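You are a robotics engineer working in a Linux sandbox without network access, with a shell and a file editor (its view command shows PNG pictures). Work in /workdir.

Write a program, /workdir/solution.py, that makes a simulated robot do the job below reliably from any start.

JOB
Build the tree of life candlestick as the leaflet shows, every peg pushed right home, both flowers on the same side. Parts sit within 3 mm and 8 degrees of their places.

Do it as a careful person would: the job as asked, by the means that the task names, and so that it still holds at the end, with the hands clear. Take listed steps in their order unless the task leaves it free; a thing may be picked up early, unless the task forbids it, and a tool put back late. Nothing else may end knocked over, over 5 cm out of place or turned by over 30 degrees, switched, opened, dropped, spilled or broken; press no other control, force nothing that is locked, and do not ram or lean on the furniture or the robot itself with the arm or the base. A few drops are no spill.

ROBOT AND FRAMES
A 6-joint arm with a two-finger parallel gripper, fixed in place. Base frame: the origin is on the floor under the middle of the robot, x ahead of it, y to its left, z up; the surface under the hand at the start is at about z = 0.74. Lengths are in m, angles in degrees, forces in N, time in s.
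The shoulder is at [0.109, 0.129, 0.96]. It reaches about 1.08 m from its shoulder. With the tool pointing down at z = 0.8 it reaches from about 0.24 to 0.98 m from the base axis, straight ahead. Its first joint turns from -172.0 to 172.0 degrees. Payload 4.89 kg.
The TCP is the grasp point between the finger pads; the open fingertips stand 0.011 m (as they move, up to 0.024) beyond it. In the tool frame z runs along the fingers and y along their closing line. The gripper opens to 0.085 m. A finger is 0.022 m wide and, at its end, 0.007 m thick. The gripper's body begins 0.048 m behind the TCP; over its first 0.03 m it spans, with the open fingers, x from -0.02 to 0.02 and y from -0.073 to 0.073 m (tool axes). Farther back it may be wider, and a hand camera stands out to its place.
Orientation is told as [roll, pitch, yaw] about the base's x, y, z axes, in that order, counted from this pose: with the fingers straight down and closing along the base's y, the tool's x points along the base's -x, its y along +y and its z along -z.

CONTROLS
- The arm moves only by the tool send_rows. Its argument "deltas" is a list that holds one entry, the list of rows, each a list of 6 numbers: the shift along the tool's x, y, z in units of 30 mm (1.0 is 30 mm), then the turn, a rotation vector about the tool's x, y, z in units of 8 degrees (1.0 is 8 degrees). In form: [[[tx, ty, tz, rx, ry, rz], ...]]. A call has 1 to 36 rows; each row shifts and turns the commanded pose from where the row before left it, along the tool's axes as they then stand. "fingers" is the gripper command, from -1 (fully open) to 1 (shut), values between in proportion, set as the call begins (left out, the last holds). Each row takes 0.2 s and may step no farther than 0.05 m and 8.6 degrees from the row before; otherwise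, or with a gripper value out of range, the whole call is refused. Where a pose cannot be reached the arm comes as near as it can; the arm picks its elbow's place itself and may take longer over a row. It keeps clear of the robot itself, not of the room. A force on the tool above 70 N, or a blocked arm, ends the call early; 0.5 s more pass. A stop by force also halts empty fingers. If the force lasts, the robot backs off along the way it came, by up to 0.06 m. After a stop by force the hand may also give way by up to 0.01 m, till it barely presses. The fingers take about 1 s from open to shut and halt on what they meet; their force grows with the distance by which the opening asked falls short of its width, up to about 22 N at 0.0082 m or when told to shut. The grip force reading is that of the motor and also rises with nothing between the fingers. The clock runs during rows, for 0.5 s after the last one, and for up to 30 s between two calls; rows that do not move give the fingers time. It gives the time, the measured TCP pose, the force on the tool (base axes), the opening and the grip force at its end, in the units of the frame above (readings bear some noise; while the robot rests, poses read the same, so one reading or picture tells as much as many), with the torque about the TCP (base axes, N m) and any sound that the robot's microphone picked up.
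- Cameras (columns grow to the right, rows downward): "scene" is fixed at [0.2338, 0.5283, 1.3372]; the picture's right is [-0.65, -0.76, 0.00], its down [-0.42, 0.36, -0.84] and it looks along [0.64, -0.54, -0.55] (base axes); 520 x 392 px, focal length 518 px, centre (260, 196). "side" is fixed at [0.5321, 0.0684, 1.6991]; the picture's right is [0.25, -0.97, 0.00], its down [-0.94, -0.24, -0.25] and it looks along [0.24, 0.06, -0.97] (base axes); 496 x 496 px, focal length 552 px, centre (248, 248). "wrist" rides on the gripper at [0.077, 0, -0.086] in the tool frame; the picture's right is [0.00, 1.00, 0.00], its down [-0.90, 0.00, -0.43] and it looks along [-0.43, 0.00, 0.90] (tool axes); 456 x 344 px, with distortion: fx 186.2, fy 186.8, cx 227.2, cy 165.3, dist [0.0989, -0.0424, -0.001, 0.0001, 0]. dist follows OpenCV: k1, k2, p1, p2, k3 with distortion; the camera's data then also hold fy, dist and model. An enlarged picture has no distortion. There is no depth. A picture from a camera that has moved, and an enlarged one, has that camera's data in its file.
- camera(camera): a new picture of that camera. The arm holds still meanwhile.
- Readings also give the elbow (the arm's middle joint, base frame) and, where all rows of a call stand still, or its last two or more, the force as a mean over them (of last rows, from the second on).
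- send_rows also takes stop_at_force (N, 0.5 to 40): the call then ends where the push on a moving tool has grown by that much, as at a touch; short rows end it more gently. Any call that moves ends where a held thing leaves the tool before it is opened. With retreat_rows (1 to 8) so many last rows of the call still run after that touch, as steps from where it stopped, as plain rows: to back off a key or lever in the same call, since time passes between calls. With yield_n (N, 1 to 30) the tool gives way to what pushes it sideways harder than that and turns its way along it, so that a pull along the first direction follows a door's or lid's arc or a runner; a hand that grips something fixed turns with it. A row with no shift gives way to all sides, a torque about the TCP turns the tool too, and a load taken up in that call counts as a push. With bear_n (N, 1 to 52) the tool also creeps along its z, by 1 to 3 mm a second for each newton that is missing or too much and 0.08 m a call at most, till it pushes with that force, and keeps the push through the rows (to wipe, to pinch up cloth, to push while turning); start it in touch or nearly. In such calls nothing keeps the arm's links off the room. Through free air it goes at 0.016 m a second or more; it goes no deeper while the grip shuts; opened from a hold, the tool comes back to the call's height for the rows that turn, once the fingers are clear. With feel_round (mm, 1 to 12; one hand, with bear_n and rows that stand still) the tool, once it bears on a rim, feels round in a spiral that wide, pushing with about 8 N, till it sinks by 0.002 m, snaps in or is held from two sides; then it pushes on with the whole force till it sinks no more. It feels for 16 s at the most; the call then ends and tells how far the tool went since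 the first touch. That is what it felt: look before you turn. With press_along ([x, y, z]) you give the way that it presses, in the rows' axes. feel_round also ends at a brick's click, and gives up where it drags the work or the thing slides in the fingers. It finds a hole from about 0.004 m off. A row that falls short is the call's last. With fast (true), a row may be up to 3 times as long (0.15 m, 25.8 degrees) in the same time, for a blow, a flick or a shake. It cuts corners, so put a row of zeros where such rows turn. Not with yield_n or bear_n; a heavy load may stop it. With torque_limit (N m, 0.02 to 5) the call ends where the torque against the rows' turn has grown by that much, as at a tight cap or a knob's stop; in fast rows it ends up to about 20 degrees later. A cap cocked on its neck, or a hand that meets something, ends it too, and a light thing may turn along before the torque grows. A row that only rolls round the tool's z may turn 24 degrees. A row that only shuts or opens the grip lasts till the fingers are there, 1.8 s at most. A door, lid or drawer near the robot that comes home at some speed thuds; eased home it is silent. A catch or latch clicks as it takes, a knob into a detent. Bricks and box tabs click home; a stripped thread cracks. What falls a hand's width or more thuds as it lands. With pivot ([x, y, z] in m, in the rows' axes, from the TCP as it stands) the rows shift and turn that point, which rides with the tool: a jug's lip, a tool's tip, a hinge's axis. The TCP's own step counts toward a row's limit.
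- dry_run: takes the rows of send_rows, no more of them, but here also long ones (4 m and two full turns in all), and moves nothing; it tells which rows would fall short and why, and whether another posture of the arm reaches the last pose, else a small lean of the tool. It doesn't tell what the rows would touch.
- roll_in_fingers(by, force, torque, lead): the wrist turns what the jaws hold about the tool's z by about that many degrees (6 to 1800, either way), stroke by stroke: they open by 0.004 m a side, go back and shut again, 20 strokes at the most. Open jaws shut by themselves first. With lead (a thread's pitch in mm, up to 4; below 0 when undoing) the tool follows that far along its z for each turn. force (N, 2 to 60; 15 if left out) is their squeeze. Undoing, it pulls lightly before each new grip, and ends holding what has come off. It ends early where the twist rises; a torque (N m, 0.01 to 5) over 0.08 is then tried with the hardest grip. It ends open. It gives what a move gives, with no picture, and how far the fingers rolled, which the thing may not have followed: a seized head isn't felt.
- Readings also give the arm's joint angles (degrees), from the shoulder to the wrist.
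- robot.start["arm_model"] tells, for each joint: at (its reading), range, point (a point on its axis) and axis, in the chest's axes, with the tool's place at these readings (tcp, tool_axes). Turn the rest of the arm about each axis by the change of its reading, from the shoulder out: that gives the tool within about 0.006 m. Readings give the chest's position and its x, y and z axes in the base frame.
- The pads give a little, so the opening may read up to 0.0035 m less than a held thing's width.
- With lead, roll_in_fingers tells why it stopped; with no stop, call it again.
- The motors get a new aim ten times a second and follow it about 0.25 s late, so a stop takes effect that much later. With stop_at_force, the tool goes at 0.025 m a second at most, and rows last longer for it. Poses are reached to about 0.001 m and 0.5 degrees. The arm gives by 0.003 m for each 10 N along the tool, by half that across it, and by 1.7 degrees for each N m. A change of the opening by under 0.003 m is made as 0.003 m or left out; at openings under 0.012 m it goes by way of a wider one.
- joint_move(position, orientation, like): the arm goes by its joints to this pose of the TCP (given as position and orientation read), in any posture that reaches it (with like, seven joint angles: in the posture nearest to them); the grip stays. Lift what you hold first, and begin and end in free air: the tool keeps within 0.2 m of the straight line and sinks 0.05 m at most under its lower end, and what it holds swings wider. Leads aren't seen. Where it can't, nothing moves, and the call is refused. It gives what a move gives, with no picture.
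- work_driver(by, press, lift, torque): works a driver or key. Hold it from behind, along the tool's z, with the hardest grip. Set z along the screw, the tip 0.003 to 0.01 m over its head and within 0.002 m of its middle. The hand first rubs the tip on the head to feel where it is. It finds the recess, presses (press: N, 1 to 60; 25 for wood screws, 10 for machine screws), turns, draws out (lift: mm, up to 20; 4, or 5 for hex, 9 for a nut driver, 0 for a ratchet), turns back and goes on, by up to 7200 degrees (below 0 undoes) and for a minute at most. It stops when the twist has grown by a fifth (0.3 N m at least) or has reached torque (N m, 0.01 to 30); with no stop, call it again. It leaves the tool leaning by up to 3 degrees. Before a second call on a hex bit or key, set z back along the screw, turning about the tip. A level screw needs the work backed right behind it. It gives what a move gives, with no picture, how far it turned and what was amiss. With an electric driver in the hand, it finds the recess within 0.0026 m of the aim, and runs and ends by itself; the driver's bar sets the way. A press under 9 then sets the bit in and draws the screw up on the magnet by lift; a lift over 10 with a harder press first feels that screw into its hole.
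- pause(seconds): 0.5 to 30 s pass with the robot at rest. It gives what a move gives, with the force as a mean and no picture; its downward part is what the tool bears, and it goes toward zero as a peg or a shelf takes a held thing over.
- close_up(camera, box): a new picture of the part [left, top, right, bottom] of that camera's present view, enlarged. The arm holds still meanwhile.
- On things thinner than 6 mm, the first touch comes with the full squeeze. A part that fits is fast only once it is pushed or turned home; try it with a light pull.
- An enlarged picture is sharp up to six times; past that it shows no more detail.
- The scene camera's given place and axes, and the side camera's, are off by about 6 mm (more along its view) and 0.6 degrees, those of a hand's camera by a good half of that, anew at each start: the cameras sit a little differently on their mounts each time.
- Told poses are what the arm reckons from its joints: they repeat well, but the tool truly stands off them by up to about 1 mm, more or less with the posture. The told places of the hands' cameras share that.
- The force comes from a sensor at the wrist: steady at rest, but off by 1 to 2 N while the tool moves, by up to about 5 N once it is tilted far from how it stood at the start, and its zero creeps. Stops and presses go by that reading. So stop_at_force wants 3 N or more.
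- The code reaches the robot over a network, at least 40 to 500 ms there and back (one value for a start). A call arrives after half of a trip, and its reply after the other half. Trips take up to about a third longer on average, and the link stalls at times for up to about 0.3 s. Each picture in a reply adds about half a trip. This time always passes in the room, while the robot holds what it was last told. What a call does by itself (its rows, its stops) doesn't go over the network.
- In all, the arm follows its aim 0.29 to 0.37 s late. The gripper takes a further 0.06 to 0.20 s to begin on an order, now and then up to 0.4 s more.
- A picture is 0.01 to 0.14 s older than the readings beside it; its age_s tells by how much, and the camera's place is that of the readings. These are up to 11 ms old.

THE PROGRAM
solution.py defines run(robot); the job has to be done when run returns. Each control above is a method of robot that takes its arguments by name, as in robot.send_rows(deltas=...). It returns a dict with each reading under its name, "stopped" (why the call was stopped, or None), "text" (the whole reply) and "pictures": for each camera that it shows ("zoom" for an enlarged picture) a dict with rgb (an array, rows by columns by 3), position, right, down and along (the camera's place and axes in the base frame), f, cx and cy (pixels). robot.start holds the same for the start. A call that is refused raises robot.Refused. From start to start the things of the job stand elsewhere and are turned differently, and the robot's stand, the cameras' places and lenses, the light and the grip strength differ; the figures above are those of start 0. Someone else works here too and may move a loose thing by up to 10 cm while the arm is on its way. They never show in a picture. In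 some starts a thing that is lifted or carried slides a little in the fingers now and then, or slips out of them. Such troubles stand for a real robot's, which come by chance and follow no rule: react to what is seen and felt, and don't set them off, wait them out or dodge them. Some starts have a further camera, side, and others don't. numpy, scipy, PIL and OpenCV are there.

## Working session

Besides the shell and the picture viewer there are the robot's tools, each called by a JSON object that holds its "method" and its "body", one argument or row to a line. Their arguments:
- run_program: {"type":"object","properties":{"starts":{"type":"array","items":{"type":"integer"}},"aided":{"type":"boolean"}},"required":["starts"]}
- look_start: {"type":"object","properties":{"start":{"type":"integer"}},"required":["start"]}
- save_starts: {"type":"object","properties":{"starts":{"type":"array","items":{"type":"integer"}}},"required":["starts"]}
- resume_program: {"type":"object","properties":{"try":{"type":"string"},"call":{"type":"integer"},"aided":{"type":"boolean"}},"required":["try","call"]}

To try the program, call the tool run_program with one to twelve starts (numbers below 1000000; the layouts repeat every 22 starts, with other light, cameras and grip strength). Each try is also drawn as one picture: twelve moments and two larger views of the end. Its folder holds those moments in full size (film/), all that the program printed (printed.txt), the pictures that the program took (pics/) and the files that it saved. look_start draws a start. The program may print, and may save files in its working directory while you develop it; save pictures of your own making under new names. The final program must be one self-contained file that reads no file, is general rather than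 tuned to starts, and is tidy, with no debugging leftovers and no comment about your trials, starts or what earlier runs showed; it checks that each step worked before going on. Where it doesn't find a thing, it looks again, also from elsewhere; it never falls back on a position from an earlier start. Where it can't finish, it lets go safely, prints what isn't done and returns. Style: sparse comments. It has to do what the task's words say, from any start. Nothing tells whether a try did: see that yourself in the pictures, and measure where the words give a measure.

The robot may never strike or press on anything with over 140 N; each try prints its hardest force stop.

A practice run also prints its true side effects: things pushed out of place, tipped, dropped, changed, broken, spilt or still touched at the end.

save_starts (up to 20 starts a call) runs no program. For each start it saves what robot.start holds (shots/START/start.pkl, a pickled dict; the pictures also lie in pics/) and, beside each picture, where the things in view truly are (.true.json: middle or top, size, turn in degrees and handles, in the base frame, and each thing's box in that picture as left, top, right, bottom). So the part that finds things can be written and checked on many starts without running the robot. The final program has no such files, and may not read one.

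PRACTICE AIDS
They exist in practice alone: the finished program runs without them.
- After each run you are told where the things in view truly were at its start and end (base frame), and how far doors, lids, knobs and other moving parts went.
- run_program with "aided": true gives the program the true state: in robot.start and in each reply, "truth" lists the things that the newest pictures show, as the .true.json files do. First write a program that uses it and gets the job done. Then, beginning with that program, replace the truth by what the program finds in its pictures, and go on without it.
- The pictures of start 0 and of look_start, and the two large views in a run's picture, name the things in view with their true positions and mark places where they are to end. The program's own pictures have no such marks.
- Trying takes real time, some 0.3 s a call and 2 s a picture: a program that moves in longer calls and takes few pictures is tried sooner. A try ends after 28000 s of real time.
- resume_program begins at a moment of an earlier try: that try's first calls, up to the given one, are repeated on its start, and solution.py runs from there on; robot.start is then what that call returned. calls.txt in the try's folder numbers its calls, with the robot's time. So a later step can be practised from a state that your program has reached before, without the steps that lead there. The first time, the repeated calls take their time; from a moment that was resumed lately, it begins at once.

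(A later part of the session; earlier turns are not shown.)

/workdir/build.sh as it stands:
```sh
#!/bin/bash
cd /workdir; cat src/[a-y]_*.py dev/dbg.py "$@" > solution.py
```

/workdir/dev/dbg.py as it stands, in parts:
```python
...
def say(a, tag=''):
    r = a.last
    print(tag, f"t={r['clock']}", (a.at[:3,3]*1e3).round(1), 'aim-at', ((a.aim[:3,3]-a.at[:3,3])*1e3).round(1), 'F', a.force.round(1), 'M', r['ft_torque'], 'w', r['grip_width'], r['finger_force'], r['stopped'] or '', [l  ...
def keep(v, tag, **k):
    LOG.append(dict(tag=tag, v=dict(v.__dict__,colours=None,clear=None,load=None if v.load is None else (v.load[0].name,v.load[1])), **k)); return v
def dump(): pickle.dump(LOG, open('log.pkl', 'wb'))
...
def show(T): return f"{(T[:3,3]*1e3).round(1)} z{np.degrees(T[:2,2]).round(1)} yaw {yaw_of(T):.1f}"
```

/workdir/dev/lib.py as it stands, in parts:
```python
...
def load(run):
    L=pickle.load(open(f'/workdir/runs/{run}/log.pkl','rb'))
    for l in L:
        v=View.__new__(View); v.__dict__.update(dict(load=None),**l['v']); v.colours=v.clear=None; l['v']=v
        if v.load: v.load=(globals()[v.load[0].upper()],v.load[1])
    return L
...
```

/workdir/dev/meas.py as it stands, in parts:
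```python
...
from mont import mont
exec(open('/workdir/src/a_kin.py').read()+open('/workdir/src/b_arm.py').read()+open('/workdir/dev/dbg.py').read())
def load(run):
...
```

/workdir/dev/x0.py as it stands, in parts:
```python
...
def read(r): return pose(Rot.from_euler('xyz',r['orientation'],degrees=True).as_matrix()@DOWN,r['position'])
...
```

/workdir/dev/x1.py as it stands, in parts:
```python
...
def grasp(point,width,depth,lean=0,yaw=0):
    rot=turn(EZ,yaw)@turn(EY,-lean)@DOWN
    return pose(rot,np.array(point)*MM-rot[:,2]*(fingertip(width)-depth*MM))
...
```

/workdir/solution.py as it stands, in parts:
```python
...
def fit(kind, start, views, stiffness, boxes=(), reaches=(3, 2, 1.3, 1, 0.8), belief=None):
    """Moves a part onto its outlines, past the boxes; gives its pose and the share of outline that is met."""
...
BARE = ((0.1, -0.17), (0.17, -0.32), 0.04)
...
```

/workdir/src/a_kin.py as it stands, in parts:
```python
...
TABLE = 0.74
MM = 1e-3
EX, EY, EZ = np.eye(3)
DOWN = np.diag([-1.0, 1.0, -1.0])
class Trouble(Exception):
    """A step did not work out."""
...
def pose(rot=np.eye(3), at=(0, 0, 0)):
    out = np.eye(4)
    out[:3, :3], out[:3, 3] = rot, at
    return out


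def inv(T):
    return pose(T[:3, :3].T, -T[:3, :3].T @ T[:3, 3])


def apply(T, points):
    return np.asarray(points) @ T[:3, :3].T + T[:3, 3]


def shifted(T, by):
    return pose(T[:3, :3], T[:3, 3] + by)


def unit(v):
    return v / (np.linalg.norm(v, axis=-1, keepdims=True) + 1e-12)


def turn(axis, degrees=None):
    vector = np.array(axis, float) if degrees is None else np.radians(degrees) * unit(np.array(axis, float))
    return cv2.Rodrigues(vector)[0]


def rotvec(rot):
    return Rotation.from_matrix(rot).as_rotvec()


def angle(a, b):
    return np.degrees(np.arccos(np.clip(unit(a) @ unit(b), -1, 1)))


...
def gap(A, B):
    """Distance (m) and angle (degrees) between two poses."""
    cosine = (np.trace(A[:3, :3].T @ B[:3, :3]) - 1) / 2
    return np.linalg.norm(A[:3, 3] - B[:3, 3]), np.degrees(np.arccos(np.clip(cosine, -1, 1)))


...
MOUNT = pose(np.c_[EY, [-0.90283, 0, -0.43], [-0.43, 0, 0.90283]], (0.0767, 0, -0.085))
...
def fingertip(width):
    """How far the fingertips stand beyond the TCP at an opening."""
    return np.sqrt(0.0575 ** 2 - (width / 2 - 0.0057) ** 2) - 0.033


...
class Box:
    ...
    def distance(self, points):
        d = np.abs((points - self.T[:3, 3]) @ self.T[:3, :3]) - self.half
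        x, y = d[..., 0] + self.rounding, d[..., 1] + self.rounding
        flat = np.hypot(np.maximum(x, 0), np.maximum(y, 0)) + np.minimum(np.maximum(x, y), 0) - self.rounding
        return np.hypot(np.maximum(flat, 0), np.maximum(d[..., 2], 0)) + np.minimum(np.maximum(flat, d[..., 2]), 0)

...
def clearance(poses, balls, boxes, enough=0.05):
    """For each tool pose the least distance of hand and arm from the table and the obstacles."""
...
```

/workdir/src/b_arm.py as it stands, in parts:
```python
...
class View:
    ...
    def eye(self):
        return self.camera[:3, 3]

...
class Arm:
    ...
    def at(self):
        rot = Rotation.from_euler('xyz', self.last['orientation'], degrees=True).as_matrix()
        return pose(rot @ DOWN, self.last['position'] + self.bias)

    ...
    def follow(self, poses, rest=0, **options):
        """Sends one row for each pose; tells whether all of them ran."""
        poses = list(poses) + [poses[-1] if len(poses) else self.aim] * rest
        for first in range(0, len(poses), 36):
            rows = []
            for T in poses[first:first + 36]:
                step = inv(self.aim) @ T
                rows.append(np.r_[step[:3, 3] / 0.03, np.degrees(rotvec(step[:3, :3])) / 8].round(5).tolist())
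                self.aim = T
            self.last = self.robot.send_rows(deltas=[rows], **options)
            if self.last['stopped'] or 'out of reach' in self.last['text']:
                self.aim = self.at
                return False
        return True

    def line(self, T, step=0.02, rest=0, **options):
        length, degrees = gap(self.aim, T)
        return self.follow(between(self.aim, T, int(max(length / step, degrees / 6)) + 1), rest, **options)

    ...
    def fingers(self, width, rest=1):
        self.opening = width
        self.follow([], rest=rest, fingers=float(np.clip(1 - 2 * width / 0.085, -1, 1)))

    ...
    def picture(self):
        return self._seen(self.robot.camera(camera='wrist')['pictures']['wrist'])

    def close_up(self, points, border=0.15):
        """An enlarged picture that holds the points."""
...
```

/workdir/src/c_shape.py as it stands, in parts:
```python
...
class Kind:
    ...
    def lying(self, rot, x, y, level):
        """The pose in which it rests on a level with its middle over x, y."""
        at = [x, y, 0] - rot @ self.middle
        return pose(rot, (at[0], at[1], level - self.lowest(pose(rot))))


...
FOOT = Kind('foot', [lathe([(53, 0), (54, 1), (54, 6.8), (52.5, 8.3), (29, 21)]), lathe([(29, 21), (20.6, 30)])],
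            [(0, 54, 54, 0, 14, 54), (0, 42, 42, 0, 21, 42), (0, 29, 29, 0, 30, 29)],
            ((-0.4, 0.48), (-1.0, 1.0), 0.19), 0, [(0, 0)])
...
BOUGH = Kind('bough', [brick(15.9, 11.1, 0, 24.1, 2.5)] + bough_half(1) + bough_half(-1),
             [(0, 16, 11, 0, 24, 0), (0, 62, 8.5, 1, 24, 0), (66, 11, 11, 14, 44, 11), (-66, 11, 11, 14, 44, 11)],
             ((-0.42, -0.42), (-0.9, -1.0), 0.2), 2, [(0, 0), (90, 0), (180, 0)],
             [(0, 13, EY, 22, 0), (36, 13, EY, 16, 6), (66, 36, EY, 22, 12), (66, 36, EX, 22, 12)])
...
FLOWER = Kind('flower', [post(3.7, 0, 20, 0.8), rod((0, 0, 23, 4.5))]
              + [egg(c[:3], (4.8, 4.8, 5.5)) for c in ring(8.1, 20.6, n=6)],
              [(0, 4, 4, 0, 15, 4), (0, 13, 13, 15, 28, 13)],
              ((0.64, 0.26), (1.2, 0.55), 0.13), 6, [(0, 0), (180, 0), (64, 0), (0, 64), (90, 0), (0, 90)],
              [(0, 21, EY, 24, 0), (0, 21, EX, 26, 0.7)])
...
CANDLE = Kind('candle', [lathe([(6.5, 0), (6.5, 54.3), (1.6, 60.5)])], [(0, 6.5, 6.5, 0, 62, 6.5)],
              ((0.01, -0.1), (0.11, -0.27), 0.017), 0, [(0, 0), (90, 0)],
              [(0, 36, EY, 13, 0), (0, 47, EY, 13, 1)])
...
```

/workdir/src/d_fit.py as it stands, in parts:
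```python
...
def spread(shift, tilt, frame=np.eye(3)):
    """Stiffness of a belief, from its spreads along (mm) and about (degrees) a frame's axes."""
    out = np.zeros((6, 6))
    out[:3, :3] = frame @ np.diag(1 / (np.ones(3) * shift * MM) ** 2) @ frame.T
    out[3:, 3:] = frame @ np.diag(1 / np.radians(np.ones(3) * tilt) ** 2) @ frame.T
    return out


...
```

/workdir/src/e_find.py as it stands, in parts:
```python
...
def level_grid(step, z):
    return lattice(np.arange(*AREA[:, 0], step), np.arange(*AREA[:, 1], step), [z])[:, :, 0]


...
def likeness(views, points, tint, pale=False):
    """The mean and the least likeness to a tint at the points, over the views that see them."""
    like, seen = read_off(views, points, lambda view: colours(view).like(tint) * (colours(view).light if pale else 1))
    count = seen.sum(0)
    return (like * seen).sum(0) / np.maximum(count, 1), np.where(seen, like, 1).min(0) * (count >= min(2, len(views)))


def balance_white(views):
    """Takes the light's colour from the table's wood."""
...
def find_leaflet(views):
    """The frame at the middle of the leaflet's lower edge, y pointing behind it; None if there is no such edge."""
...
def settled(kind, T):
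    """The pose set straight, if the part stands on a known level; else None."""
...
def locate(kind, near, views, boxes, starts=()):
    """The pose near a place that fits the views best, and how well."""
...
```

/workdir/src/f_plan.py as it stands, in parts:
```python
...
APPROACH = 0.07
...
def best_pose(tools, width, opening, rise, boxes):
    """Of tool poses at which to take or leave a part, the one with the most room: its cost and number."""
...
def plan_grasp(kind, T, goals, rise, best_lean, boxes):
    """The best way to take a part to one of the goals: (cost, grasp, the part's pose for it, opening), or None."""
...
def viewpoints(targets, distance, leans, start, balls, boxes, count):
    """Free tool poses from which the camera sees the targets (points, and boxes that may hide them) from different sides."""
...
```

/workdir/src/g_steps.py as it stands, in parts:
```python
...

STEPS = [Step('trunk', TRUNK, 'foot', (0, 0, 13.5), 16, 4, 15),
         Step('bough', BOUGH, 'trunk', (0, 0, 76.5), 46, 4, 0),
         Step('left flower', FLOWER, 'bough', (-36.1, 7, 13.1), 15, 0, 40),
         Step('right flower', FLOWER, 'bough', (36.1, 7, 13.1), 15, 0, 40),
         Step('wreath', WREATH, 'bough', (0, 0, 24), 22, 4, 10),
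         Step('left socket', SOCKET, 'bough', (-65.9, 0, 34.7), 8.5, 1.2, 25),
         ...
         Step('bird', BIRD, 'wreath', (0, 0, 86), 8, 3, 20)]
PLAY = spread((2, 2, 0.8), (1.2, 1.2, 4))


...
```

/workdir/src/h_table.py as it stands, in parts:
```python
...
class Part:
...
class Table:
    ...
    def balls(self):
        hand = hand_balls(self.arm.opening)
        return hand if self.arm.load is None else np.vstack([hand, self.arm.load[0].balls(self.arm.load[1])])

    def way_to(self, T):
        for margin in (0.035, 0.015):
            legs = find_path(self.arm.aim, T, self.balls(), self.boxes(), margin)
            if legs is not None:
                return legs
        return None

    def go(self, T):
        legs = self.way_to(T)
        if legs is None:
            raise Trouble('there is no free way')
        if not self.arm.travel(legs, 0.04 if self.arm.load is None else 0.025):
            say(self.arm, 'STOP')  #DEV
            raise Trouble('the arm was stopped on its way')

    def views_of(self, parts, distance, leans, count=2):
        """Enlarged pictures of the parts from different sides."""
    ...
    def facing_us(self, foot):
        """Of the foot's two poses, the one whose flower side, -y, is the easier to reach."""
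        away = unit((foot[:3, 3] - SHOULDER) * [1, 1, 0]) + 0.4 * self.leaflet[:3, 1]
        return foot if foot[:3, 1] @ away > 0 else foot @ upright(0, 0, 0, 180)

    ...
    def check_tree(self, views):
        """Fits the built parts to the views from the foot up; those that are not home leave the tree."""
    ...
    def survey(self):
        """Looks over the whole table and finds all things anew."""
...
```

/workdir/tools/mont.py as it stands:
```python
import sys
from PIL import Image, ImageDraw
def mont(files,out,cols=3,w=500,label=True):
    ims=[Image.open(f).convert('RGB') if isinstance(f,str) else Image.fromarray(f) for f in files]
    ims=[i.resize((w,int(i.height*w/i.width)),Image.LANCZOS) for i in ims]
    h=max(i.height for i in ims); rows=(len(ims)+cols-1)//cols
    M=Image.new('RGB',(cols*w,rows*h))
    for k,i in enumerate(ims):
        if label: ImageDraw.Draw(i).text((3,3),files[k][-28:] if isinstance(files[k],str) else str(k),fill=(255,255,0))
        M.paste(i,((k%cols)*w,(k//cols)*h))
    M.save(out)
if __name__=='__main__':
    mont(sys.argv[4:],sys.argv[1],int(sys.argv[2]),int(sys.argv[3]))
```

```bash
cd /workdir && sed -i "s/Step('wreath', WREATH, 'bough', (0, 0, 24), 22, 4, 10)/Step('wreath', WREATH, 'trunk', (0, 0, 100.5), 22, 4, 10)/" src/g_steps.py && cat > src/i_job.py <<'E'


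# ---------------------------------------------------------------- building

SHORT = 4 * MM  # a flower is let go this far from home, and then pinched in
TRIALS = np.array([(0, 0), (1.2, 0), (-1.2, 0), (0, 1.1), (0, -1.1), (2.4, 0), (-2.4, 0), (1.2, 1.1), (-1.2, -1.1),
                   (1.2, -1.1), (-1.2, 1.1), (3.6, 0), (-3.6, 0)]) * MM


def backed(tool, by):
    return shifted(tool, -by * tool[:3, 2])


class Job(Table):
    """Takes the parts and builds them in."""

    def __init__(self, robot):
        super().__init__(robot)
        self.grasp = self.seen = None

    def goals(self, step):
        """The poses in which a step's part may be let go."""
        seat = self.tree[step.parent].T @ step.seat
        if step.kind is FLOWER:
            return shifted(seat, SHORT * seat[:3, 2]) @ CANDLE.turns
        mouth = apply(seat, step.depth * EZ)
        return pose(self.tree['foot'].T[:3, :3], mouth - step.depth * EZ) @ step.kind.turns

    def free_spot(self, kind, near, boxes):
        """A bare place on the wooden table with room around it."""
        step = 0.01
        grid = level_grid(step, TABLE)
        wood = cv2.medianBlur((likeness(self.overview, grid, BARE)[0] > 0.4).astype(np.uint8), 5)
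        room = np.min([box.distance(grid + 0.01 * EZ) for box in boxes], 0) - kind.radius
        edge = cv2.distanceTransform(wood, cv2.DIST_L2, 5) * step - kind.radius
        score = np.minimum(room, 0.07) + 0.7 * np.minimum(edge, 0.05) - 0.06 * np.linalg.norm(grid - near, axis=2)
        score -= np.clip(np.abs(np.hypot(grid[..., 0], grid[..., 1]) - 0.72) - 0.17, 0, None)
        return grid[np.unravel_index(score.argmax(), score.shape)]

    def resting_poses(self, kind, near, boxes):
        """For each way in which a part can lie, the most upright first, its poses on a free spot."""
        x, y, _ = self.free_spot(kind, near, boxes)
        for rest in sorted(kind.rests, key=lambda rest: -rest[2, 2]):
            yield np.array([kind.lying(turn(EZ, yaw) @ rest @ twist[:3, :3], x, y, TABLE)
                            for yaw in range(0, 360, 30) for twist in (kind.turns if kind.fold else kind.turns[:1])])

    def fetch(self, step):
        """Takes a part for a step; one that cannot be taken fit for its seat is first laid down better."""
        kind = step.kind
        for _ in range(4):
            parts = [part for part in self.loose if part.kind is kind]
            if not parts:
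                raise Trouble(f'no {kind.name} is found')
            part = max(parts, key=lambda p: p.T[2, 2])
            views = self.views_of([part], max(0.17, 2.8 * kind.radius), (15, 32))
            T, met = locate(kind, part.middle, views, self.boxes(part), [part.T])
            for v in views: keep(v, 'locate', kind=kind.name, T=T, start=part.T)  #DEV
            if met < 0.55:
                raise Trouble(f'the {kind.name} is not where it was')
            print('  locate', show(T), f'met {met:.2f} moved {(T[:3, 3] - part.T[:3, 3]) * 1e3}')  #DEV
            part.T, goals, boxes = T, self.goals(step), self.boxes(part)
            plan = plan_grasp(kind, T, goals, (step.depth + 0.015) * goals[0][:3, 2], step.lean, boxes)
            if plan is not None:
                return self.take(part, *plan[1:])
            for goals in self.resting_poses(kind, part.middle, boxes):
                plan = plan_grasp(kind, T, goals, 0.03 * EZ, step.lean, boxes)
                if plan is not None:
                    break
            else:
                raise Trouble(f'the {kind.name} cannot be gripped where it is')
            self.take(part, *plan[1:])
            self.lay_down()
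        raise Trouble(f'the {kind.name} does not come to lie well')

    def take(self, part, grasp, T, opening):
        arm, kind = self.arm, part.kind
        print('  grasp', show(grasp.tool), f'lean {np.degrees(np.arctan2(-grasp.tool[2, 0], -grasp.tool[2, 2])):.0f} open {opening * 1e3:.0f} tool', show(T @ grasp.tool))  #DEV
        part.T, views = T, []
        arm.fingers(opening)
        self.go(backed(T @ grasp.tool, APPROACH))
        stiffness = spread(1, (0.7, 0.7, 2) if kind is CANDLE or settled(kind, T) is None else (0.3, 0.3, 2))
        for back in (0.03, 0, 0):
            views.append(arm.close_up(part.corners, 0.2))
            part.T, met = fit(kind, part.T, views, stiffness, self.boxes(part), belief=T)
            fresh = fit(kind, part.T, views[-1:], stiffness, self.boxes(part), (1,))[1]
            keep(views[-1], 'approach', kind=kind.name, T=part.T)  #DEV
            print('   near', f'met {met:.2f} {fresh:.2f}', (part.T[:3, 3] - T[:3, 3]) * 1e3, 'tool off', (inv(part.T @ grasp.tool) @ views[-1].tool)[:3, 3] * 1e3)  #DEV
            if fresh < 0.35:
                arm.line(backed(T @ grasp.tool, APPROACH))
                raise Trouble(f'the {kind.name} has moved')
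            if not arm.line(backed(part.T @ grasp.tool, back) @ inv(views[-1].tool) @ arm.aim, 0.005, 2, stop_at_force=6):
                say(arm, 'STOP')  #DEV
                arm.line(backed(arm.aim, 0.05))
                raise Trouble(f'the hand met something on its way to the {kind.name}')
        arm.fingers(0, rest=3)
        say(arm, '   grip')  #DEV
        if abs(arm.width - grasp.width) > 0.004:
            arm.fingers(opening)
            arm.line(backed(arm.aim, APPROACH))
            raise Trouble(f'the {kind.name} is not gripped')
        view = arm.close_up(part.corners, 0.12)
        axes = view.tool[:3, :3]
        self.seen = inv(view.tool) @ fit(kind, part.T, [view], spread((4, 1.5, 4), (3, 12, 3), axes), self.boxes(part))[0]
        held = fit(kind, part.T, [view], spread((0.4, 1.5, 0.4), (2, 0.8, 3), axes), self.boxes(part))[0]
        keep(view, 'gripped', kind=kind.name, T=held, before=part.T)  #DEV
        print('   held', show(inv(part.T) @ held), ' loose', show(inv(part.T) @ view.tool @ self.seen))  #DEV
        self.loose.remove(part)
        arm.load, arm.opening, self.grasp = (kind, inv(view.tool) @ held), arm.width, grasp
        arm.line(shifted(arm.aim, 0.04 * EZ), 0.008, 1)
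        self.check_hold()

    def check_hold(self):
        arm = self.arm
        if arm.load is not None and arm.width < arm.opening - 0.005:
            name, arm.load = arm.load[0].name, None
            raise Trouble(f'the {name} has slipped out')

    def track(self):
        """Looks how the held part lies in the hand, and gives its pose."""
        arm = self.arm
        kind, H = arm.load
        view = arm.close_up(apply(arm.at @ H, kind.corners), 0.12)
        self.check_hold()
        axes, boxes = view.tool[:3, :3], self.boxes()
        T, met = fit(kind, view.tool @ self.seen, [view], spread((4, 0.5, 4), (1.5, 12, 1.5), axes), boxes, (5, 3.5, 2, 1.3, 1, 0.8))
        change = inv(view.tool) @ T @ inv(self.seen)
        drift = np.linalg.norm(apply(change @ H, kind.middle) - apply(H, kind.middle))
        print('   track', f'met {met:.2f}', (apply(change @ H, kind.middle) - apply(H, kind.middle)) * 1e3, np.degrees(rotvec(change[:3, :3])), end=' ')  #DEV
        if drift > 1.3 * MM or gap(change, np.eye(4))[1] > 3:
            H, self.seen = change @ H, change @ self.seen
            print('SLID', end=' ')  #DEV
        T = fit(kind, view.tool @ H, [view], spread((0.2, 0.5, 0.2), (0.8, 0.4, 0.8), axes), boxes, (1.5, 1, 0.8))[0]
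        keep(view, 'track', kind=kind.name, T=T)  #DEV
        print('tip', (inv(view.tool) @ T)[:3, 3] * 1e3)  #DEV
        arm.load = kind, inv(view.tool) @ T
        return T

    def carry(self, target, step=0.006, **options):
        """Moves the held part straight to a pose."""
        arm = self.arm
        ran = arm.line(target @ inv(arm.at @ arm.load[1]) @ arm.aim, step, 3, **options)
        self.check_hold()
        return ran

    def align(self, target):
        """Brings the held part onto the line of a pose, checked by pictures."""
        self.carry(target)
        for _ in range(4):
            miss = inv(target) @ self.track()
            print('   miss', show(miss))  #DEV
            if np.hypot(*miss[:2, 3]) < 0.3 * MM and abs(miss[2, 3]) < MM and gap(miss, np.eye(4))[1] < 1:
                break
            self.carry(target)

    def sink(self, goal, out, push):
        """Moves the held part in till it bears; gives how far it then is from the goal."""
        arm, free = self.arm, self.arm.force
        start = ((arm.at @ arm.load[1])[:3, 3] - goal[:3, 3]) @ out
        for _ in range(60):
            left = ((arm.at @ arm.load[1])[:3, 3] - goal[:3, 3]) @ out
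            force = arm.force - free
            aside = force - (force @ out) * out
            print('    ', f'{left * 1e3:.1f}', force.round(1), ((arm.at @ arm.load[1])[:3, 3] - goal[:3, 3]).round(4)[:2] * 1e3)  #DEV
            if force @ out > (push if left < 2 * MM else max(push, 2.2)) or left < -3.5 * MM:
                break
            stride = 1.2 * MM if left < 3 * MM else 1.5 * MM if start - left < 6 * MM else min(4 * MM, left - 1.5 * MM)
            give = 0.3 * MM * aside / max(1, np.linalg.norm(aside) / 2) * (np.linalg.norm(aside) > 0.7)
            arm.line(shifted(arm.aim, give - stride * out), rest=3)
            self.check_hold()
        return left

    def release(self, rise=0.0):
        """Opens the hand and draws it back; gives the part as it was let go."""
        arm = self.arm
        if rise:
            arm.line(shifted(arm.aim, rise * EZ), rest=1)
        part = Part(arm.load[0], arm.at @ arm.load[1])
        arm.fingers(min(arm.width + 0.009, 0.085), rest=2)
        arm.load = None
        arm.line(backed(arm.aim, 0.025), 0.005)
        arm.line(backed(arm.aim, 0.04), 0.012)
        return part

    def lay_down(self):
        """Sets the held part on a free spot, as upright as the grasp allows."""
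        arm = self.arm
        kind, H = arm.load
        for goals in self.resting_poses(kind, arm.at[:3, 3] * [1, 1, 0] + TABLE * EZ, self.boxes()):
            if not kind.fold:
                goals = (goals[:, None] @ kind.turns).reshape(-1, 4, 4)
            cost, number = best_pose(goals @ inv(H), arm.width, arm.width + 0.009, 0.03 * EZ, self.boxes())
            if np.isfinite(cost):
                break
        else:
            raise Trouble(f'there is no way to lay the {kind.name} down')
        self.go(shifted(goals[number] @ inv(H), 0.03 * EZ))
        self.align(shifted(goals[number], 0.005 * EZ))
        self.sink(goals[number], EZ, 1.0)
        self.loose.append(self.release())

    def measure(self, step, views):
        """Fits the part that takes the next one to pictures of its mouth."""
        parent = self.tree[step.parent]
        stiffness = spread((2.5, 2.5, 0.8), (0.05, 0.05, 0.05) if parent.kind is FOOT else (0.8, 0.8, 3))
        T, met = fit(parent.kind, parent.T, views, stiffness, self.boxes(parent), (4, 3, 2, 1.3, 1, 0.8))
        for v in views: keep(v, 'parent', kind=parent.kind.name, T=T)  #DEV
        print('   parent', f'met {met:.2f}', show(inv(parent.T) @ T))  #DEV
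        if met < 0.4:
            raise Trouble(f'the {step.parent} is not where it was')
        parent.T = T

    def mouth_view(self, step):
        parent = self.tree[step.parent]
        mouth = apply(parent.T @ step.seat, step.depth * EZ)
        reach = 0.06 if parent.kind is FOOT else 0.032
        return self.arm.close_up(mouth + np.clip(parent.corners - mouth, -reach, reach), 0.1)

    def build_in(self, step):
        """Puts the held part into its seat and lets it go there."""
        arm = self.arm
        goals = self.goals(step)
        out = goals[0][:3, 2]
        depth = step.depth - SHORT * (step.kind is FLOWER)
        rise = (depth + 0.015) * out
        cost, number = best_pose(goals @ inv(arm.load[1]), arm.width, arm.width + 0.008, rise, self.boxes())
        if not np.isfinite(cost):
            self.lay_down()
            raise Trouble(f'the {step.name} is not held fit for its seat')
        hover, views = shifted(goals[number] @ inv(arm.load[1]), rise), []
        for side in (1, -1):
            for aside, up in ((0.035, 0.012), (0.03, 0.04), (0.015, 0.02), (0.03, 0.08)):
                T = shifted(hover, side * aside * hover[:3, 1] + up * out)
                if clearance(T, self.balls(), self.boxes())[0] > 0.008 and self.way_to(T) is not None:
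                    self.go(T)
                    self.check_hold()
                    views.append(self.mouth_view(step))
                    break
        self.track()
        self.go(shifted(goals[number] @ inv(arm.load[1]), rise))
        self.measure(step, views + [self.mouth_view(step)])
        self.track()
        sight = arm.at[:3, :3] @ MOUNT[:3, 2]
        along = unit(sight - (sight @ out) * out)
        for a, b in TRIALS:
            goal = shifted(self.goals(step)[number], a * along + b * np.cross(out, along))
            if a == b == 0:
                self.align(shifted(goal, (depth + 0.006) * out))
            self.align(shifted(goal, (depth + 0.0025) * out))
            if self.slide_in(step, goal) if step.kind is FLOWER else self.sink(goal, out, step.push) < 2.5 * MM:
                self.tree[step.name] = self.release(0.001 * (step.push > 2))
                return
            print('   JAM', a, b)  #DEV
            self.carry(shifted(goal, (depth + 0.003) * out))
            if step.kind is FLOWER:
                self.measure(step, [self.mouth_view(step)])
        self.carry(shifted(goal, rise))
        self.lay_down()
        raise Trouble(f'the {step.name} does not go in')

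    def slide_in(self, step, goal):
        """Pushes a flower in sideways. The bough gives way rather than resists, so pictures tell how deep it is."""
        bough = self.tree['bough']
        for ahead, least in ((-4, 2.5), (0, 6), (3, 7)):
            self.carry(shifted(goal, -ahead * MM * goal[:3, 2]), 0.002)
            view = self.mouth_view(step)
            bough.T = fit(BOUGH, bough.T, [view], spread((1, 1, 0.4), (0.7, 0.7, 4)), self.boxes(bough), (5, 3.5, 2, 1.3, 1, 0.8))[0]
            inside = step.depth - (inv(bough.T @ step.seat) @ view.tool @ self.arm.load[1])[2, 3]
            keep(view, 'parent', kind='bough', T=bough.T)  #DEV
            print('   inside', f'{inside * 1e3:.1f}', show(bough.T), self.arm.force)  #DEV
            if inside < least * MM or inside > 10 * MM:
                break
        return inside > 7 * MM

    def pinch(self, step):
        """Squeezes a flower home against the back of the bough, which also sets the bough square."""
        arm, flower, bough = self.arm, self.tree[step.name], self.tree['bough']
        square = pose(self.tree['foot'].T[:3, :3], bough.T[:3, 3])
        back = apply(square, [step.seat[0, 3], 0.008, step.seat[2, 3]])
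        tools = []
        for lean, yaw in itertools.product((0, 15, -15, 30, -30), (0, 180)):
            rot = square[:3, :3] @ turn(EZ, yaw) @ turn(EY, -lean) @ DOWN
            tools.append(pose(rot, back - 0.014 * square[:3, 1] - (fingertip(0.03) - 0.008) * rot[:, 2]))
        cost, number = best_pose(np.array(tools), 0.03, 0.054, 0.02 * EZ, self.boxes(flower, bough))
        if not np.isfinite(cost):
            raise Trouble(f'the {step.name} cannot be pinched')
        tool = tools[number]
        arm.fingers(0.054)
        self.go(backed(shifted(tool, -0.003 * square[:3, 1]), 0.05))
        arm.line(shifted(tool, -0.003 * square[:3, 1]) @ inv(arm.picture().tool) @ arm.aim, 0.005, 1, stop_at_force=4)
        for width in (0.046, 0.040, 0.036, 0.033, 0.030):
            middle = shifted(tool, -min(0.003, width / 2 - 0.0145) * square[:3, 1])
            arm.line(middle @ inv(arm.at) @ arm.aim)
            arm.fingers(width, rest=2)
            say(arm, '   pinch')  #DEV
        arm.fingers(0, rest=3)
        say(arm, '   pinch')  #DEV
        home = 0.026 < arm.width < 0.0305
        arm.fingers(0.04, rest=2)
        arm.line(backed(arm.aim, 0.05), 0.008)
        if not home:
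            raise Trouble(f'the {step.name} is not pinched home')

    def inspect(self):
        """Checks the whole tree; what is not home counts as loose again."""
        self.arm.fingers(0.085)
        views = self.views_of(list(self.tree.values()), 0.27, (22, 40))
        for v in views: keep(v, 'tree', tree={k: p.T for k, p in self.tree.items()})  #DEV
        astray = self.check_tree(views)
        self.loose += list(astray.values())
        if astray:
            raise Trouble(f'not home: {", ".join(astray)}')

    def do(self, step):
        print(f'== {step.name}', self.arm.last['clock'])  #DEV
        if self.arm.load is not None and self.arm.load[0] is not step.kind:
            self.lay_down()
        if self.arm.load is None:
            self.fetch(step)
        self.build_in(step)
        if step.kind is FLOWER:
            self.pinch(step)
        self.inspect()
E
cat > dev/e7.py <<'E'
import traceback, io, contextlib
def run(robot):
    out=io.StringIO(); j=Job(robot)
    with contextlib.redirect_stdout(out):
        try:
            j.survey()
            for step in STEPS: j.do(step)
            print('DONE')
        except Exception: print(traceback.format_exc()[-500:])
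    dump(); open('out.txt','w').write(out.getvalue()); print(out.getvalue()[-300:])
E
./build.sh dev/e7.py; python3 -c "import solution"
cat > dev/t_plan.py <<'E'
exec(open('/workdir/dev/lib.py').read())
s=int(sys.argv[1]); L=load(f'015_start{s}'); V=[l['v'] for l in L if l['tag']=='pan']; me=inv(L[-1]['v'].told)@L[-1]['v'].camera
for v in V: v.camera=v.told@me
class R: start=pickle.load(open(f'/workdir/shots/{s}/start.pkl','rb'))
j=Job(R); j.overview=V; balance_white(V); j.leaflet=find_leaflet(V); j.tree['foot']=Part(FOOT,j.facing_us(L[-1]['foot'])); j.look_over=lambda:None
j.survey()
for step in STEPS:
    part=[p for p in j.loose if p.kind is step.kind][0]; g=j.goals(step); t=time.time()
    vp=viewpoints([(apply(part.T,part.kind.inner[:30]),j.boxes(part))],max(.17,2.8*part.kind.radius),(15,32),j.arm.aim,j.balls(),j.boxes(),4)
    p=plan_grasp(step.kind,part.T,g,(step.depth+.015)*g[0][:3,2],step.lean,j.boxes(part))
    if p is None: print(step.name,'NONE',time.time()-t)
    else:
        G=p[1].tool; print(step.name,f'views {len(vp)} cost {p[0]:.1f} own {p[1].cost:.1f} lean {np.degrees(np.arctan2(-G[2,0],-G[2,2])):.0f} w {p[1].width*1e3:.0f} open {p[3]*1e3:.0f}',(G[:3,3]*1e3).round(),f'{time.time()-t:.1f}s')
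    j.loose.remove(part); j.tree[step.name]=Part(step.kind,j.tree[step.parent].T@step.seat)
E
python3 dev/t_plan.py 0 | grep -v survey; python3 dev/t_plan.py 2 | grep -v survey
```

```text
trunk views 4 cost 1.0 own 0.3 lean 10 w 20 open 38 [-2.  0. 81.] 0.3s
bough views 4 cost 5.8 own 1.9 lean 20 w 22 open 40 [-6.  0. 30.] 1.5s
left flower views 4 cost 6.3 own 2.5 lean 40 w 24 open 42 [-8.  0. 41.] 3.0s
right flower views 4 cost 6.3 own 2.5 lean 40 w 24 open 42 [-8.  0. 41.] 2.9s
wreath views 4 cost 0.7 own 0.0 lean 10 w 76 open 85 [ 0.  1. 56.] 0.3s
left socket views 4 cost 3.8 own 0.9 lean 20 w 26 open 44 [-6.  0. 36.] 2.6s
right socket views 4 cost 3.7 own 0.9 lean 20 w 26 open 44 [-6.  0. 36.] 2.1s
left candle views 2 cost 5.1 own 1.9 lean 40 w 13 open 31 [-12.   0.  50.] 3.1s
right candle views 2 cost 2.1 own 0.0 lean 20 w 13 open 31 [-5.  0. 50.] 0.4s
bird views 4 cost 3.7 own 1.3 lean 10 w 16 open 34 [-3.  0. 38.] 1.0s
trunk views 4 cost 1.0 own 0.3 lean 10 w 20 open 38 [-2.  0. 81.] 0.3s
bough views 4 cost 6.3 own 1.9 lean -20 w 22 open 40 [ 6.  0. 30.] 1.4s
left flower views 4 cost 9.3 own 3.2 lean 30 w 24 open 42 [-4.  0. 42.] 4.3s
right flower NONE 2.59425950050354
wreath views 4 cost 0.8 own 0.0 lean 10 w 76 open 85 [ 0.  1. 56.] 0.3s
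left socket views 4 cost 3.7 own 0.9 lean 20 w 26 open 44 [-6.  0. 36.] 2.7s
right socket views 4 cost 3.7 own 0.9 lean 20 w 26 open 44 [-6.  0. 36.] 2.3s
left candle views 3 cost 1.6 own 0.0 lean 20 w 13 open 31 [-5.  0. 50.] 0.5s
right candle views 4 cost 1.5 own 0.0 lean 20 w 13 open 31 [-5.  0. 50.] 0.5s
bird views 3 cost 5.2 own 1.7 lean 30 w 16 open 34 [ 5.  0. 38.] 0.8s
```

{"method": "run_program", "body": {
  "starts": [8],
  "aided": true
}}

```text
start 8: the program ran to its end; ended at 196 s after 110 calls; force stops 0; side effects: none; picture: runs/016_start8/film.png
truly, at the start (base frame, m): candlestick foot middle [0.862, 0.034, 0.755], turned -4.0 degrees; clay trunk middle [0.787, -0.132, 0.802], turned 59.0 degrees; clay bough middle [0.614, 0.088, 0.784], turned 40.0 degrees; clay wreath middle [0.683, 0.071, 0.809], turned 40.0 degrees; clay bird middle [0.7, -0.096, 0.758], turned 179.0 degrees; candle socket middle [0.776, 0.149, 0.753], turned -10.0 degrees; candle middle [0.983, -0.07, 0.78], turned -52.0 degrees; clay flower middle [0.757, -0.197, 0.754], turned 145.0 degrees; candle socket middle [0.707, -0.224, 0.753], turned 66.0 degrees; candle middle [1.015, -0.111, 0.78], turned -52.0 degrees; clay flower middle [0.828, -0.232, 0.754], turned -112.0 degrees; pegged painting block middle [0.633, 0.065, 0.756], turned -50.0 degrees; incense packet middle [0.477, 0.117, 0.749], turned 41.0 degrees; clay ash dish middle [0.552, 0.191, 0.748], turned -45.0 degrees; brown mailer right inner wall middle [0.427, 0.216, 0.741], turned to 0.0 degrees (shut 90.0, open 0.0); brown mailer right wall top middle [0.403, 0.241, 0.741], turned to 0.0 degrees (shut 90.0, open 0.0)
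truly, at the end (base frame, m): candlestick foot middle [0.862, 0.034, 0.755], turned -4.0 degrees; clay trunk middle [0.862, 0.034, 0.814], turned 177.0 degrees; clay bough middle [0.613, 0.088, 0.784], turned 41.0 degrees; clay wreath middle [0.683, 0.071, 0.809], turned 40.0 degrees; clay bird middle [0.7, -0.096, 0.758], turned 179.0 degrees; candle socket middle [0.776, 0.149, 0.753], turned -10.0 degrees; candle middle [0.983, -0.07, 0.78], turned -52.0 degrees; clay flower middle [0.757, -0.197, 0.754], turned 145.0 degrees; candle socket middle [0.707, -0.224, 0.753], turned 66.0 degrees; candle middle [1.015, -0.111, 0.78], turned -52.0 degrees; clay flower middle [0.828, -0.232, 0.754], turned -112.0 degrees; pegged painting block middle [0.633, 0.065, 0.756], turned -50.0 degrees; clay ash dish middle [0.552, 0.191, 0.748], turned -45.0 degrees; incense packet middle [0.477, 0.117, 0.749], turned 41.0 degrees; brown mailer right inner wall middle [0.427, 0.216, 0.741], turned to 0.0 degrees (shut 90.0, open 0.0); brown mailer right wall top middle [0.403, 0.241, 0.741], turned to 0.0 degrees (shut 90.0, open 0.0)
truly, parts that move: brown mailer right inner wall turns from 90 (shut) to 0 (open) degrees: 0 at the start, 0 to 0 on the way, 0 at the end; brown mailer right wall top turns from 90 (shut) to 0 (open) degrees: 0 at the start, 0 to 0 on the way, 0 at the end; brown mailer right back ear turns from 90 (shut) to 0 (open) degrees: 0 at the start, 0 to 0 on the way, 0 at the end; brown mailer right lid wing turns from 90 (shut) to 0 (open) degrees: 0 at the start, 0 to 0 on the way, 0 at the end
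e "solution.py", line 1699, in do
    self.build_in(step)
    ~~~~~~~~~~~~~^^^^^^
  File "solution.py", line 1614, in build_in
    self.go(T)
    ~~~~~~~^^^
  File "solution.py", line 1227, in go
    raise Trouble('the arm was stopped on its way')
<run_path>.Trouble: the arm was stopped on its way
```

```bash
cd /workdir && cut -c1-220 runs/016_start8/out.txt; wc -l solution.py
```

```text
cal [-2.8715  1.5313 -3.6258] [ 0.1047  0.0193 -0.0529] [861.3  34.8 739.9] z[0. 0.] yaw -3.8 0.1292947107003363 [12, 12, 7, 12, 9, 12]
survey ['bough [613.5  88.5 761.5] z[-0.1 -0. ] yaw 40.5', 'wreath [682.9  71.5 761.8] z[ 0.  -0.1] yaw 40.5', 'trunk [ 786.9 -130.7  739.4] z[ 0.  -0.1] yaw 60.3', 'socket [775.8 149.7 740. ] z[-0.  0.] yaw -0.8', 'sock
== trunk 55.5
  locate [ 786.5 -130.9  738.9] z[-0.  -0.1] yaw 59.2 met 1.01 moved [-0.3857 -0.1349 -0.5106]
  grasp [-2.5  0.  81.1] z[9.9 0. ] yaw 180.0 lean 10 open 38 tool [ 787.7 -128.9  820. ] z[-5.1 -8.5] yaw 59.2
   near met 1.00 1.00 [ 0.326   0.0555 -0.3122] tool off [  0.3073  -0.9722 -69.6442]
   near met 1.00 1.00 [0.2413 0.0658 0.0121] tool off [  0.1919   0.3352 -29.5978]
   near met 1.00 0.99 [ 0.14   -0.0286 -0.09  ] tool off [ 0.4988 -0.4862 -0.1787]
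   grip t=89.8 [ 788.9 -129.1  820.1] aim-at [-0.7 -1.2  0.7] F [0.5 0.  0.2] M [-0.03, 0.06, 0.0] w 0.0201 23.9  
   held [ 0.1 -0.4  0.1] z[0.2 0.9] yaw -1.0  loose [ 0.  -0.4 -0.1] z[0.8 0.9] yaw -1.0
   track met 1.00 [-0.5094 -0.0468  0.5222] [-0.0218 -0.0606 -0.1185] tip [10.928  -1.0199 80.591 ]
   parent met 1.00 [-0.   0.2 -0.6] z[ 0. -0.] yaw 0.0
   track met 0.99 [-0.8079  0.0672  0.782 ] [-0.1126  0.69   -0.1087] tip [11.0302 -0.8454 80.5845]
   track met 0.99 [-0.8942  0.0851  0.7764] [-0.0898  0.9043 -0.1884] tip [11.0782 -0.8233 80.5781]
   miss [ 0.1 -0.3  0.1] z[ 0.1 -0. ] yaw 0.1
   track met 1.00 [-0.8996  0.062   0.8769] [-0.1089  0.89   -0.0864] tip [11.1761 -0.806  80.5771]
   miss [-0.   0.6  0.5] z[ 0.2 -0.1] yaw 0.1
   track met 0.99 [-0.9818  0.0852  0.9587] [-0.1445  0.9287 -0.1311] SLID tip [11.2178 -0.7008 81.3371]
   miss [ 0.8 -0.4 -0.9] z[ 0.7 -0.1] yaw 0.3
   track met 1.00 [ 0.2447 -0.0122 -0.0591] [-0.0962 -0.2648 -0.1106] tip [11.2374 -0.6675 81.3441]
   miss [ 0.   0.7 -0.2] z[-0.3 -0.2] yaw -0.2
   track met 1.00 [ 0.1446 -0.0052 -0.1081] [-0.0491 -0.1481 -0.0829] tip [11.214  -0.6866 81.3406]
   miss [ 0.2 -0.1  0.6] z[-0.3 -0.2] yaw 0.4
     19.1 [0. 0. 0.] [-0.  -0.2]
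     16.8 [-0.  -0.1  0. ] [-0.  -0.4]
     15.5 [-0.1 -0.2  0. ] [-0.1 -0.2]
     14.5 [-0.2  0.  -0.1] [-0.2 -0.5]
     12.0 [-0.3  0.1 -0. ] [-0.1 -0.2]
     8.9 [ 0.  -0.1  0.2] [ 0.1 -0.1]
     4.5 [-0.2 -0.3  0.1] [0.1 0. ]
     1.5 [-0.2 -0.2  0.1] [-0.  0.]
     0.2 [-0.1 -0.1  0.1] [ 0.1 -0.1]
     -1.2 [-0.2  0.1  0.2] [ 0.1 -0.2]
     -1.7 [-0.1  0.1  1.8] [ 0.1 -0.2]
     -1.7 [0.2 0.2 3.4] [-0.  -0.3]
     -1.7 [-0.1  0.2  5.3] [ 0.1 -0.1]
  check [861.2  34.7 739.3] z[-0. -0.] yaw -3.8 
     trunk 0.99 [ 0.0928  0.1242 -0.9319] 1.1
== bough 161.4
  locate [612.7  88.  762.1] z[0. 0.] yaw 40.5 met 1.01 moved [-0.8778 -0.4481  0.5208]
  grasp [-6.2  0.  30.2] z[19.6  0. ] yaw 180.0 lean 20 open 40 tool [607.9  84.  792.2] z[14.9 12.7] yaw -139.5
   near met 1.00 1.00 [ 0.505   0.1323 -0.3432] tool off [ -0.0785   1.4779 -70.957 ]
   near met 1.00 1.00 [ 0.6524  0.266  -0.6581] tool off [ -0.2104  -0.3953 -28.8215]
   near met 1.00 0.99 [ 0.7987  0.4201 -0.9161] tool off [-0.0692  0.1959 -0.6961]
   grip t=190.0 [608.3  84.6 790.9] aim-at [ 0.3 -1.8  0.7] F [-0.8  0.4  1.2] M [-0.06, -0.05, -0.03] w 0.0221 23.7  
   held [-0.   0.6  0.1] z[ 0.1 -0.8] yaw -0.1  loose [-0.1  0.4  0.7] z[-0.2 -0.5] yaw -0.1
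STOP t=196.0 [608.4  84.6 919.5] aim-at [0. 0. 0.] F [-0.8  0.3  0.5] M [-0.04, -0.06, -0.07] w 0.0 19.1 stopped in row 4: the held thing left the tool; the commanded pose is now the measured one ['stopped in row 4: the 
Traceback (most recent call last):
  File "solution.py", line 1733, in run
    for step in STEPS: j.do(step)
                       ~~~~^^^^^^
  File "solution.py", line 1699, in do
    self.build_in(step)
    ~~~~~~~~~~~~~^^^^^^
  File "solution.py", line 1614, in build_in
    self.go(T)
    ~~~~~~~^^^
  File "solution.py", line 1227, in go
    raise Trouble('the arm was stopped on its way')
<run_path>.Trouble: the arm was stopped on its way

1736 solution.py
```

```bash
cd /workdir && python3 - <<'E'
s=open('src/i_job.py').read()
a=s.index('    def check_hold'); b=s.index('    def carry')
s=s[:a]+'''    def track(self):
        """Looks how the held part lies in the hand, and gives its pose."""
        arm = self.arm
        kind, H = arm.load
        view = arm.close_up(apply(arm.at @ H, kind.corners), 0.12)
        arm.check_hold()
        axes, boxes = view.tool[:3, :3], self.boxes()
        T, met = fit(kind, view.tool @ self.seen, [view], spread((4, 0.5, 4), (1.5, 12, 1.5), axes), boxes, (5, 3.5, 2, 1.3, 1, 0.8))
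        change = inv(view.tool) @ T @ inv(self.seen)
        middle = apply(self.held, kind.middle)
        drift, sight = apply(change, middle) - middle, unit(middle - MOUNT[:3, 3])
        across = np.cross(drift, sight)[1]
        print('   track', f'met {met:.2f} across {across * 1e3:.2f} along {drift @ sight * 1e3:.2f}', np.degrees(rotvec(change[:3, :3])).round(1), end=' ')  #DEV
        if abs(across) > 0.6 * MM or abs(drift @ sight) > 2.5 * MM or gap(change, np.eye(4))[1] > 4:
            self.held, self.seen = change @ self.held, change @ self.seen
            print('SLID', end=' ')  #DEV
        T = fit(kind, view.tool @ self.held, [view], spread((0.2, 0.6, 0.2), (1, 0.4, 1), axes), boxes, (1.5, 1, 0.8))[0]
        keep(view, 'track', kind=kind.name, T=T)  #DEV
        print('tip', ((inv(view.tool) @ T)[:3, 3] * 1e3).round(2))  #DEV
        arm.load = kind, inv(view.tool) @ T
        return T

'''+s[b:]
s=s.replace("self.check_hold()\n        return ran","return ran")
s=s.replace("            self.check_hold()\n        return left","        return left")
s=s.replace("                    self.check_hold()\n","")
s=s.replace("        arm.line(shifted(arm.aim, 0.04 * EZ), 0.008, 1)\n        self.check_hold()\n","        arm.line(shifted(arm.aim, 0.04 * EZ), 0.008, 1)\n")
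s=s.replace("""        ran = arm.line(target @ inv(arm.at @ arm.load[1]) @ arm.aim, step, 3, **options)
        return ran""","""        arm.line(target @ inv(arm.at @ arm.load[1]) @ arm.aim, step, 3)""").replace("def carry(self, target, step=0.006, **options):","def carry(self, target, step=0.006):")
s=s.replace("self.grasp = self.seen = None","self.held = self.seen = None")
s=s.replace("        arm.load, arm.opening, self.grasp = (kind, inv(view.tool) @ held), arm.width, grasp\n","        self.held = inv(view.tool) @ held\n        arm.load, arm.opening = (kind, self.held), arm.width\n")
s=s.replace("""        arm.fingers(min(arm.width + 0.009, 0.085), rest=2)
        arm.load = None
""","""        arm.load = None
        arm.fingers(min(arm.width + 0.009, 0.085), rest=2)
""")
a=s.index('    def inspect')
s=s[:a]+'''    def inspect(self):
        """Checks the whole tree, twice if in doubt; what is not home counts as loose again."""
        self.arm.fingers(0.085)
        built = dict(self.tree)
        for distance, leans in ((0.27, (22, 40)), (0.24, (10, 31, 50))):
            self.tree = dict(built)
            views = self.views_of(list(built.values()), distance, leans)
            for v in views: keep(v, 'tree', tree={k: p.T for k, p in self.tree.items()})  #DEV
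            astray = self.check_tree(views)
            if not astray:
                return
        self.loose += list(astray.values())
        raise Trouble(f'not home: {", ".join(astray)}')

    def half_in(self, step):
        """A flower that already sticks in the step's hole, if there is one."""
        seat = self.tree[step.parent].T @ step.seat
        for part in self.loose:
            off = apply(inv(seat), part.middle)
            if part.kind is step.kind is FLOWER and np.hypot(*off[:2]) < 0.005 and angle(part.T[:3, 2], seat[:3, 2]) < 20:
                return part
        return None

    def do(self, step):
        print(f'== {step.name}', self.arm.last['clock'])  #DEV
        part = self.half_in(step)
        if self.arm.load is not None and (self.arm.load[0] is not step.kind or part is not None):
            self.lay_down()
        if part is not None:
            self.loose.remove(part)
            self.tree[step.name] = part
        else:
            if self.arm.load is None:
                self.fetch(step)
            self.build_in(step)
        if step.kind is FLOWER:
            self.pinch(step)
        self.inspect()

    def left_to_do(self):
        return [step for step in STEPS if step.name not in self.tree]

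    def build(self):
        """Does the steps in their order; after any trouble it looks at everything anew."""
        for _ in range(14):
            try:
                self.survey()
                if len(self.tree) > 1 and self.arm.load is None:
                    self.inspect()
                while self.left_to_do():
                    self.do(self.left_to_do()[0])
                return
            except Trouble as trouble:
                print(f'Looking again: {trouble}.')

    def withdraw(self):
        """Lets go of what is still held and takes the hand away from the work."""
        try:
            if self.arm.load is not None:
                self.lay_down()
            self.go(pose(DOWN, (0.55, -0.05, 1.15)))
        except Trouble as trouble:
            print(f'The hand stays where it is: {trouble}.')
'''
open('src/i_job.py','w').write(s)
s=open('src/b_arm.py').read()
s=s.replace("""            if self.last['stopped'] or 'out of reach' in self.last['text']:
                self.aim = self.at
                return False
        return True
""","""            stopped = self.last['stopped'] or 'out of reach' in self.last['text']
            if stopped:
                self.aim = self.at
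                say(self, 'STOP')  #DEV
            self.check_hold()
            if stopped:
                return False
        return True

    def check_hold(self):
        if self.load is not None and (self.width < self.opening - 0.006 or 'left the tool' in self.last['text']):
            name, self.load = self.load[0].name, None
            self.fingers(self.opening + 0.012)
            raise Trouble(f'the {name} has slipped out')
""")
s=s.replace("        self.opening = width\n","        self.opening = min(width, 0.085)\n")
s=s.replace("arm.fingers(min(arm.width + 0.009, 0.085), rest=2)","arm.fingers(arm.width + 0.009, rest=2)")
open('src/b_arm.py','w').write(s)
s=open('src/h_table.py').read()
s=s.replace("            say(self.arm, 'STOP')  #DEV\n","")
open('src/h_table.py','w').write(s)
s=open('src/i_job.py').read()
s=s.replace("                say(arm, 'STOP')  #DEV\n","").replace("arm.fingers(min(arm.width + 0.009, 0.085), rest=2)","arm.fingers(arm.width + 0.009, rest=2)")
open('src/i_job.py','w').write(s)
s=open('src/g_steps.py').read()
s=s.replace("(0, 0, 13.5), 16,","(0, 0, 12.8), 16.5,").replace("PLAY = spread((2, 2, 0.8), (1.2, 1.2, 4))\n","")
open('src/g_steps.py','w').write(s)
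E
cat > dev/e7.py <<'E'
import traceback, io, contextlib
def run(robot):
    out=io.StringIO(); j=Job(robot)
    with contextlib.redirect_stdout(out):
        try:
            j.build(); j.withdraw()
            print('LEFT',[s.name for s in j.left_to_do()])
        except Exception: print(traceback.format_exc()[-700:])
    dump(); t=out.getvalue(); open('out.txt','w').write(t)
    L=t.strip().split('\n'); print(' | '.join([l[15:] for l in L if l.startswith('Looking')]+[L[-1][:150]]),'JAM',t.count('JAM'),'SLID',t.count('SLID'))
E
./build.sh dev/e7.py; python3 -c "import solution"
```

```text
(no output)
```

{"method": "run_program", "body": {
  "starts": [8],
  "aided": true
}}

```text
start 8: the program ran to its end; ended at 1297 s after 776 calls; force stops 0; side effects: none; picture: runs/017_start8/film.png
truly, at the start (base frame, m): candlestick foot middle [0.862, 0.034, 0.755], turned -4.0 degrees; clay trunk middle [0.787, -0.132, 0.802], turned 59.0 degrees; clay bough middle [0.614, 0.088, 0.784], turned 40.0 degrees; clay wreath middle [0.683, 0.071, 0.809], turned 40.0 degrees; clay bird middle [0.7, -0.096, 0.758], turned 179.0 degrees; candle socket middle [0.776, 0.149, 0.753], turned -10.0 degrees; candle middle [0.983, -0.07, 0.78], turned -52.0 degrees; clay flower middle [0.757, -0.197, 0.754], turned 145.0 degrees; candle socket middle [0.707, -0.224, 0.753], turned 66.0 degrees; candle middle [1.015, -0.111, 0.78], turned -52.0 degrees; clay flower middle [0.828, -0.232, 0.754], turned -112.0 degrees; pegged painting block middle [0.633, 0.065, 0.756], turned -50.0 degrees; incense packet middle [0.477, 0.117, 0.749], turned 41.0 degrees; clay ash dish middle [0.552, 0.191, 0.748], turned -45.0 degrees; brown mailer right inner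 wall middle [0.427, 0.216, 0.741], turned to 0.0 degrees (shut 90.0, open 0.0); brown mailer right wall top middle [0.403, 0.241, 0.741], turned to 0.0 degrees (shut 90.0, open 0.0)
truly, at the end (base frame, m): candlestick foot middle [0.863, 0.034, 0.755], turned -2.0 degrees; clay trunk middle [0.863, 0.033, 0.814], turned 178.0 degrees; clay bough middle [0.864, 0.033, 0.852], turned -2.0 degrees; clay wreath middle [0.683, 0.071, 0.809], turned 40.0 degrees; clay bird middle [0.7, -0.096, 0.758], turned 179.0 degrees; candle socket middle [0.776, 0.149, 0.753], turned -10.0 degrees; candle middle [0.983, -0.07, 0.78], turned -52.0 degrees; clay flower middle [0.988, 0.038, 0.749], turned 173.0 degrees; candle socket middle [0.707, -0.224, 0.753], turned 66.0 degrees; candle middle [1.015, -0.111, 0.78], turned -52.0 degrees; clay flower middle [0.828, 0.027, 0.844], turned 177.0 degrees; pegged painting block middle [0.633, 0.065, 0.756], turned -50.0 degrees; incense packet middle [0.477, 0.117, 0.749], turned 41.0 degrees
truly, parts that move: brown mailer right inner wall turns from 90 (shut) to 0 (open) degrees: 0 at the start, 0 to 0 on the way, 0 at the end; brown mailer right wall top turns from 90 (shut) to 0 (open) degrees: 0 at the start, 0 to 0 on the way, 0 at the end; brown mailer right back ear turns from 90 (shut) to 0 (open) degrees: 0 at the start, 0 to 0 on the way, 0 at the end; brown mailer right lid wing turns from 90 (shut) to 0 (open) degrees: 0 at the start, 0 to 0 on the way, 0 at the end
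the flower has moved. | the right flower is not pinched home. | not home: left flower, right flower. | no flower is found. | no flower is found. | no flower is found. | no flower is found. | no flower is found. | no flower is found. | no flower is found. | no flower is found. | no flower is found. | not home: trunk, bough, left flower. | the trunk cannot be gripped where it is. | LEFT ['trunk', 'bough', 'left flower', 'right flower', 'wreath', 'left socket', 'right socket', 'left candle', 'right candle', 'bird'] JAM 1 SLID 1
```

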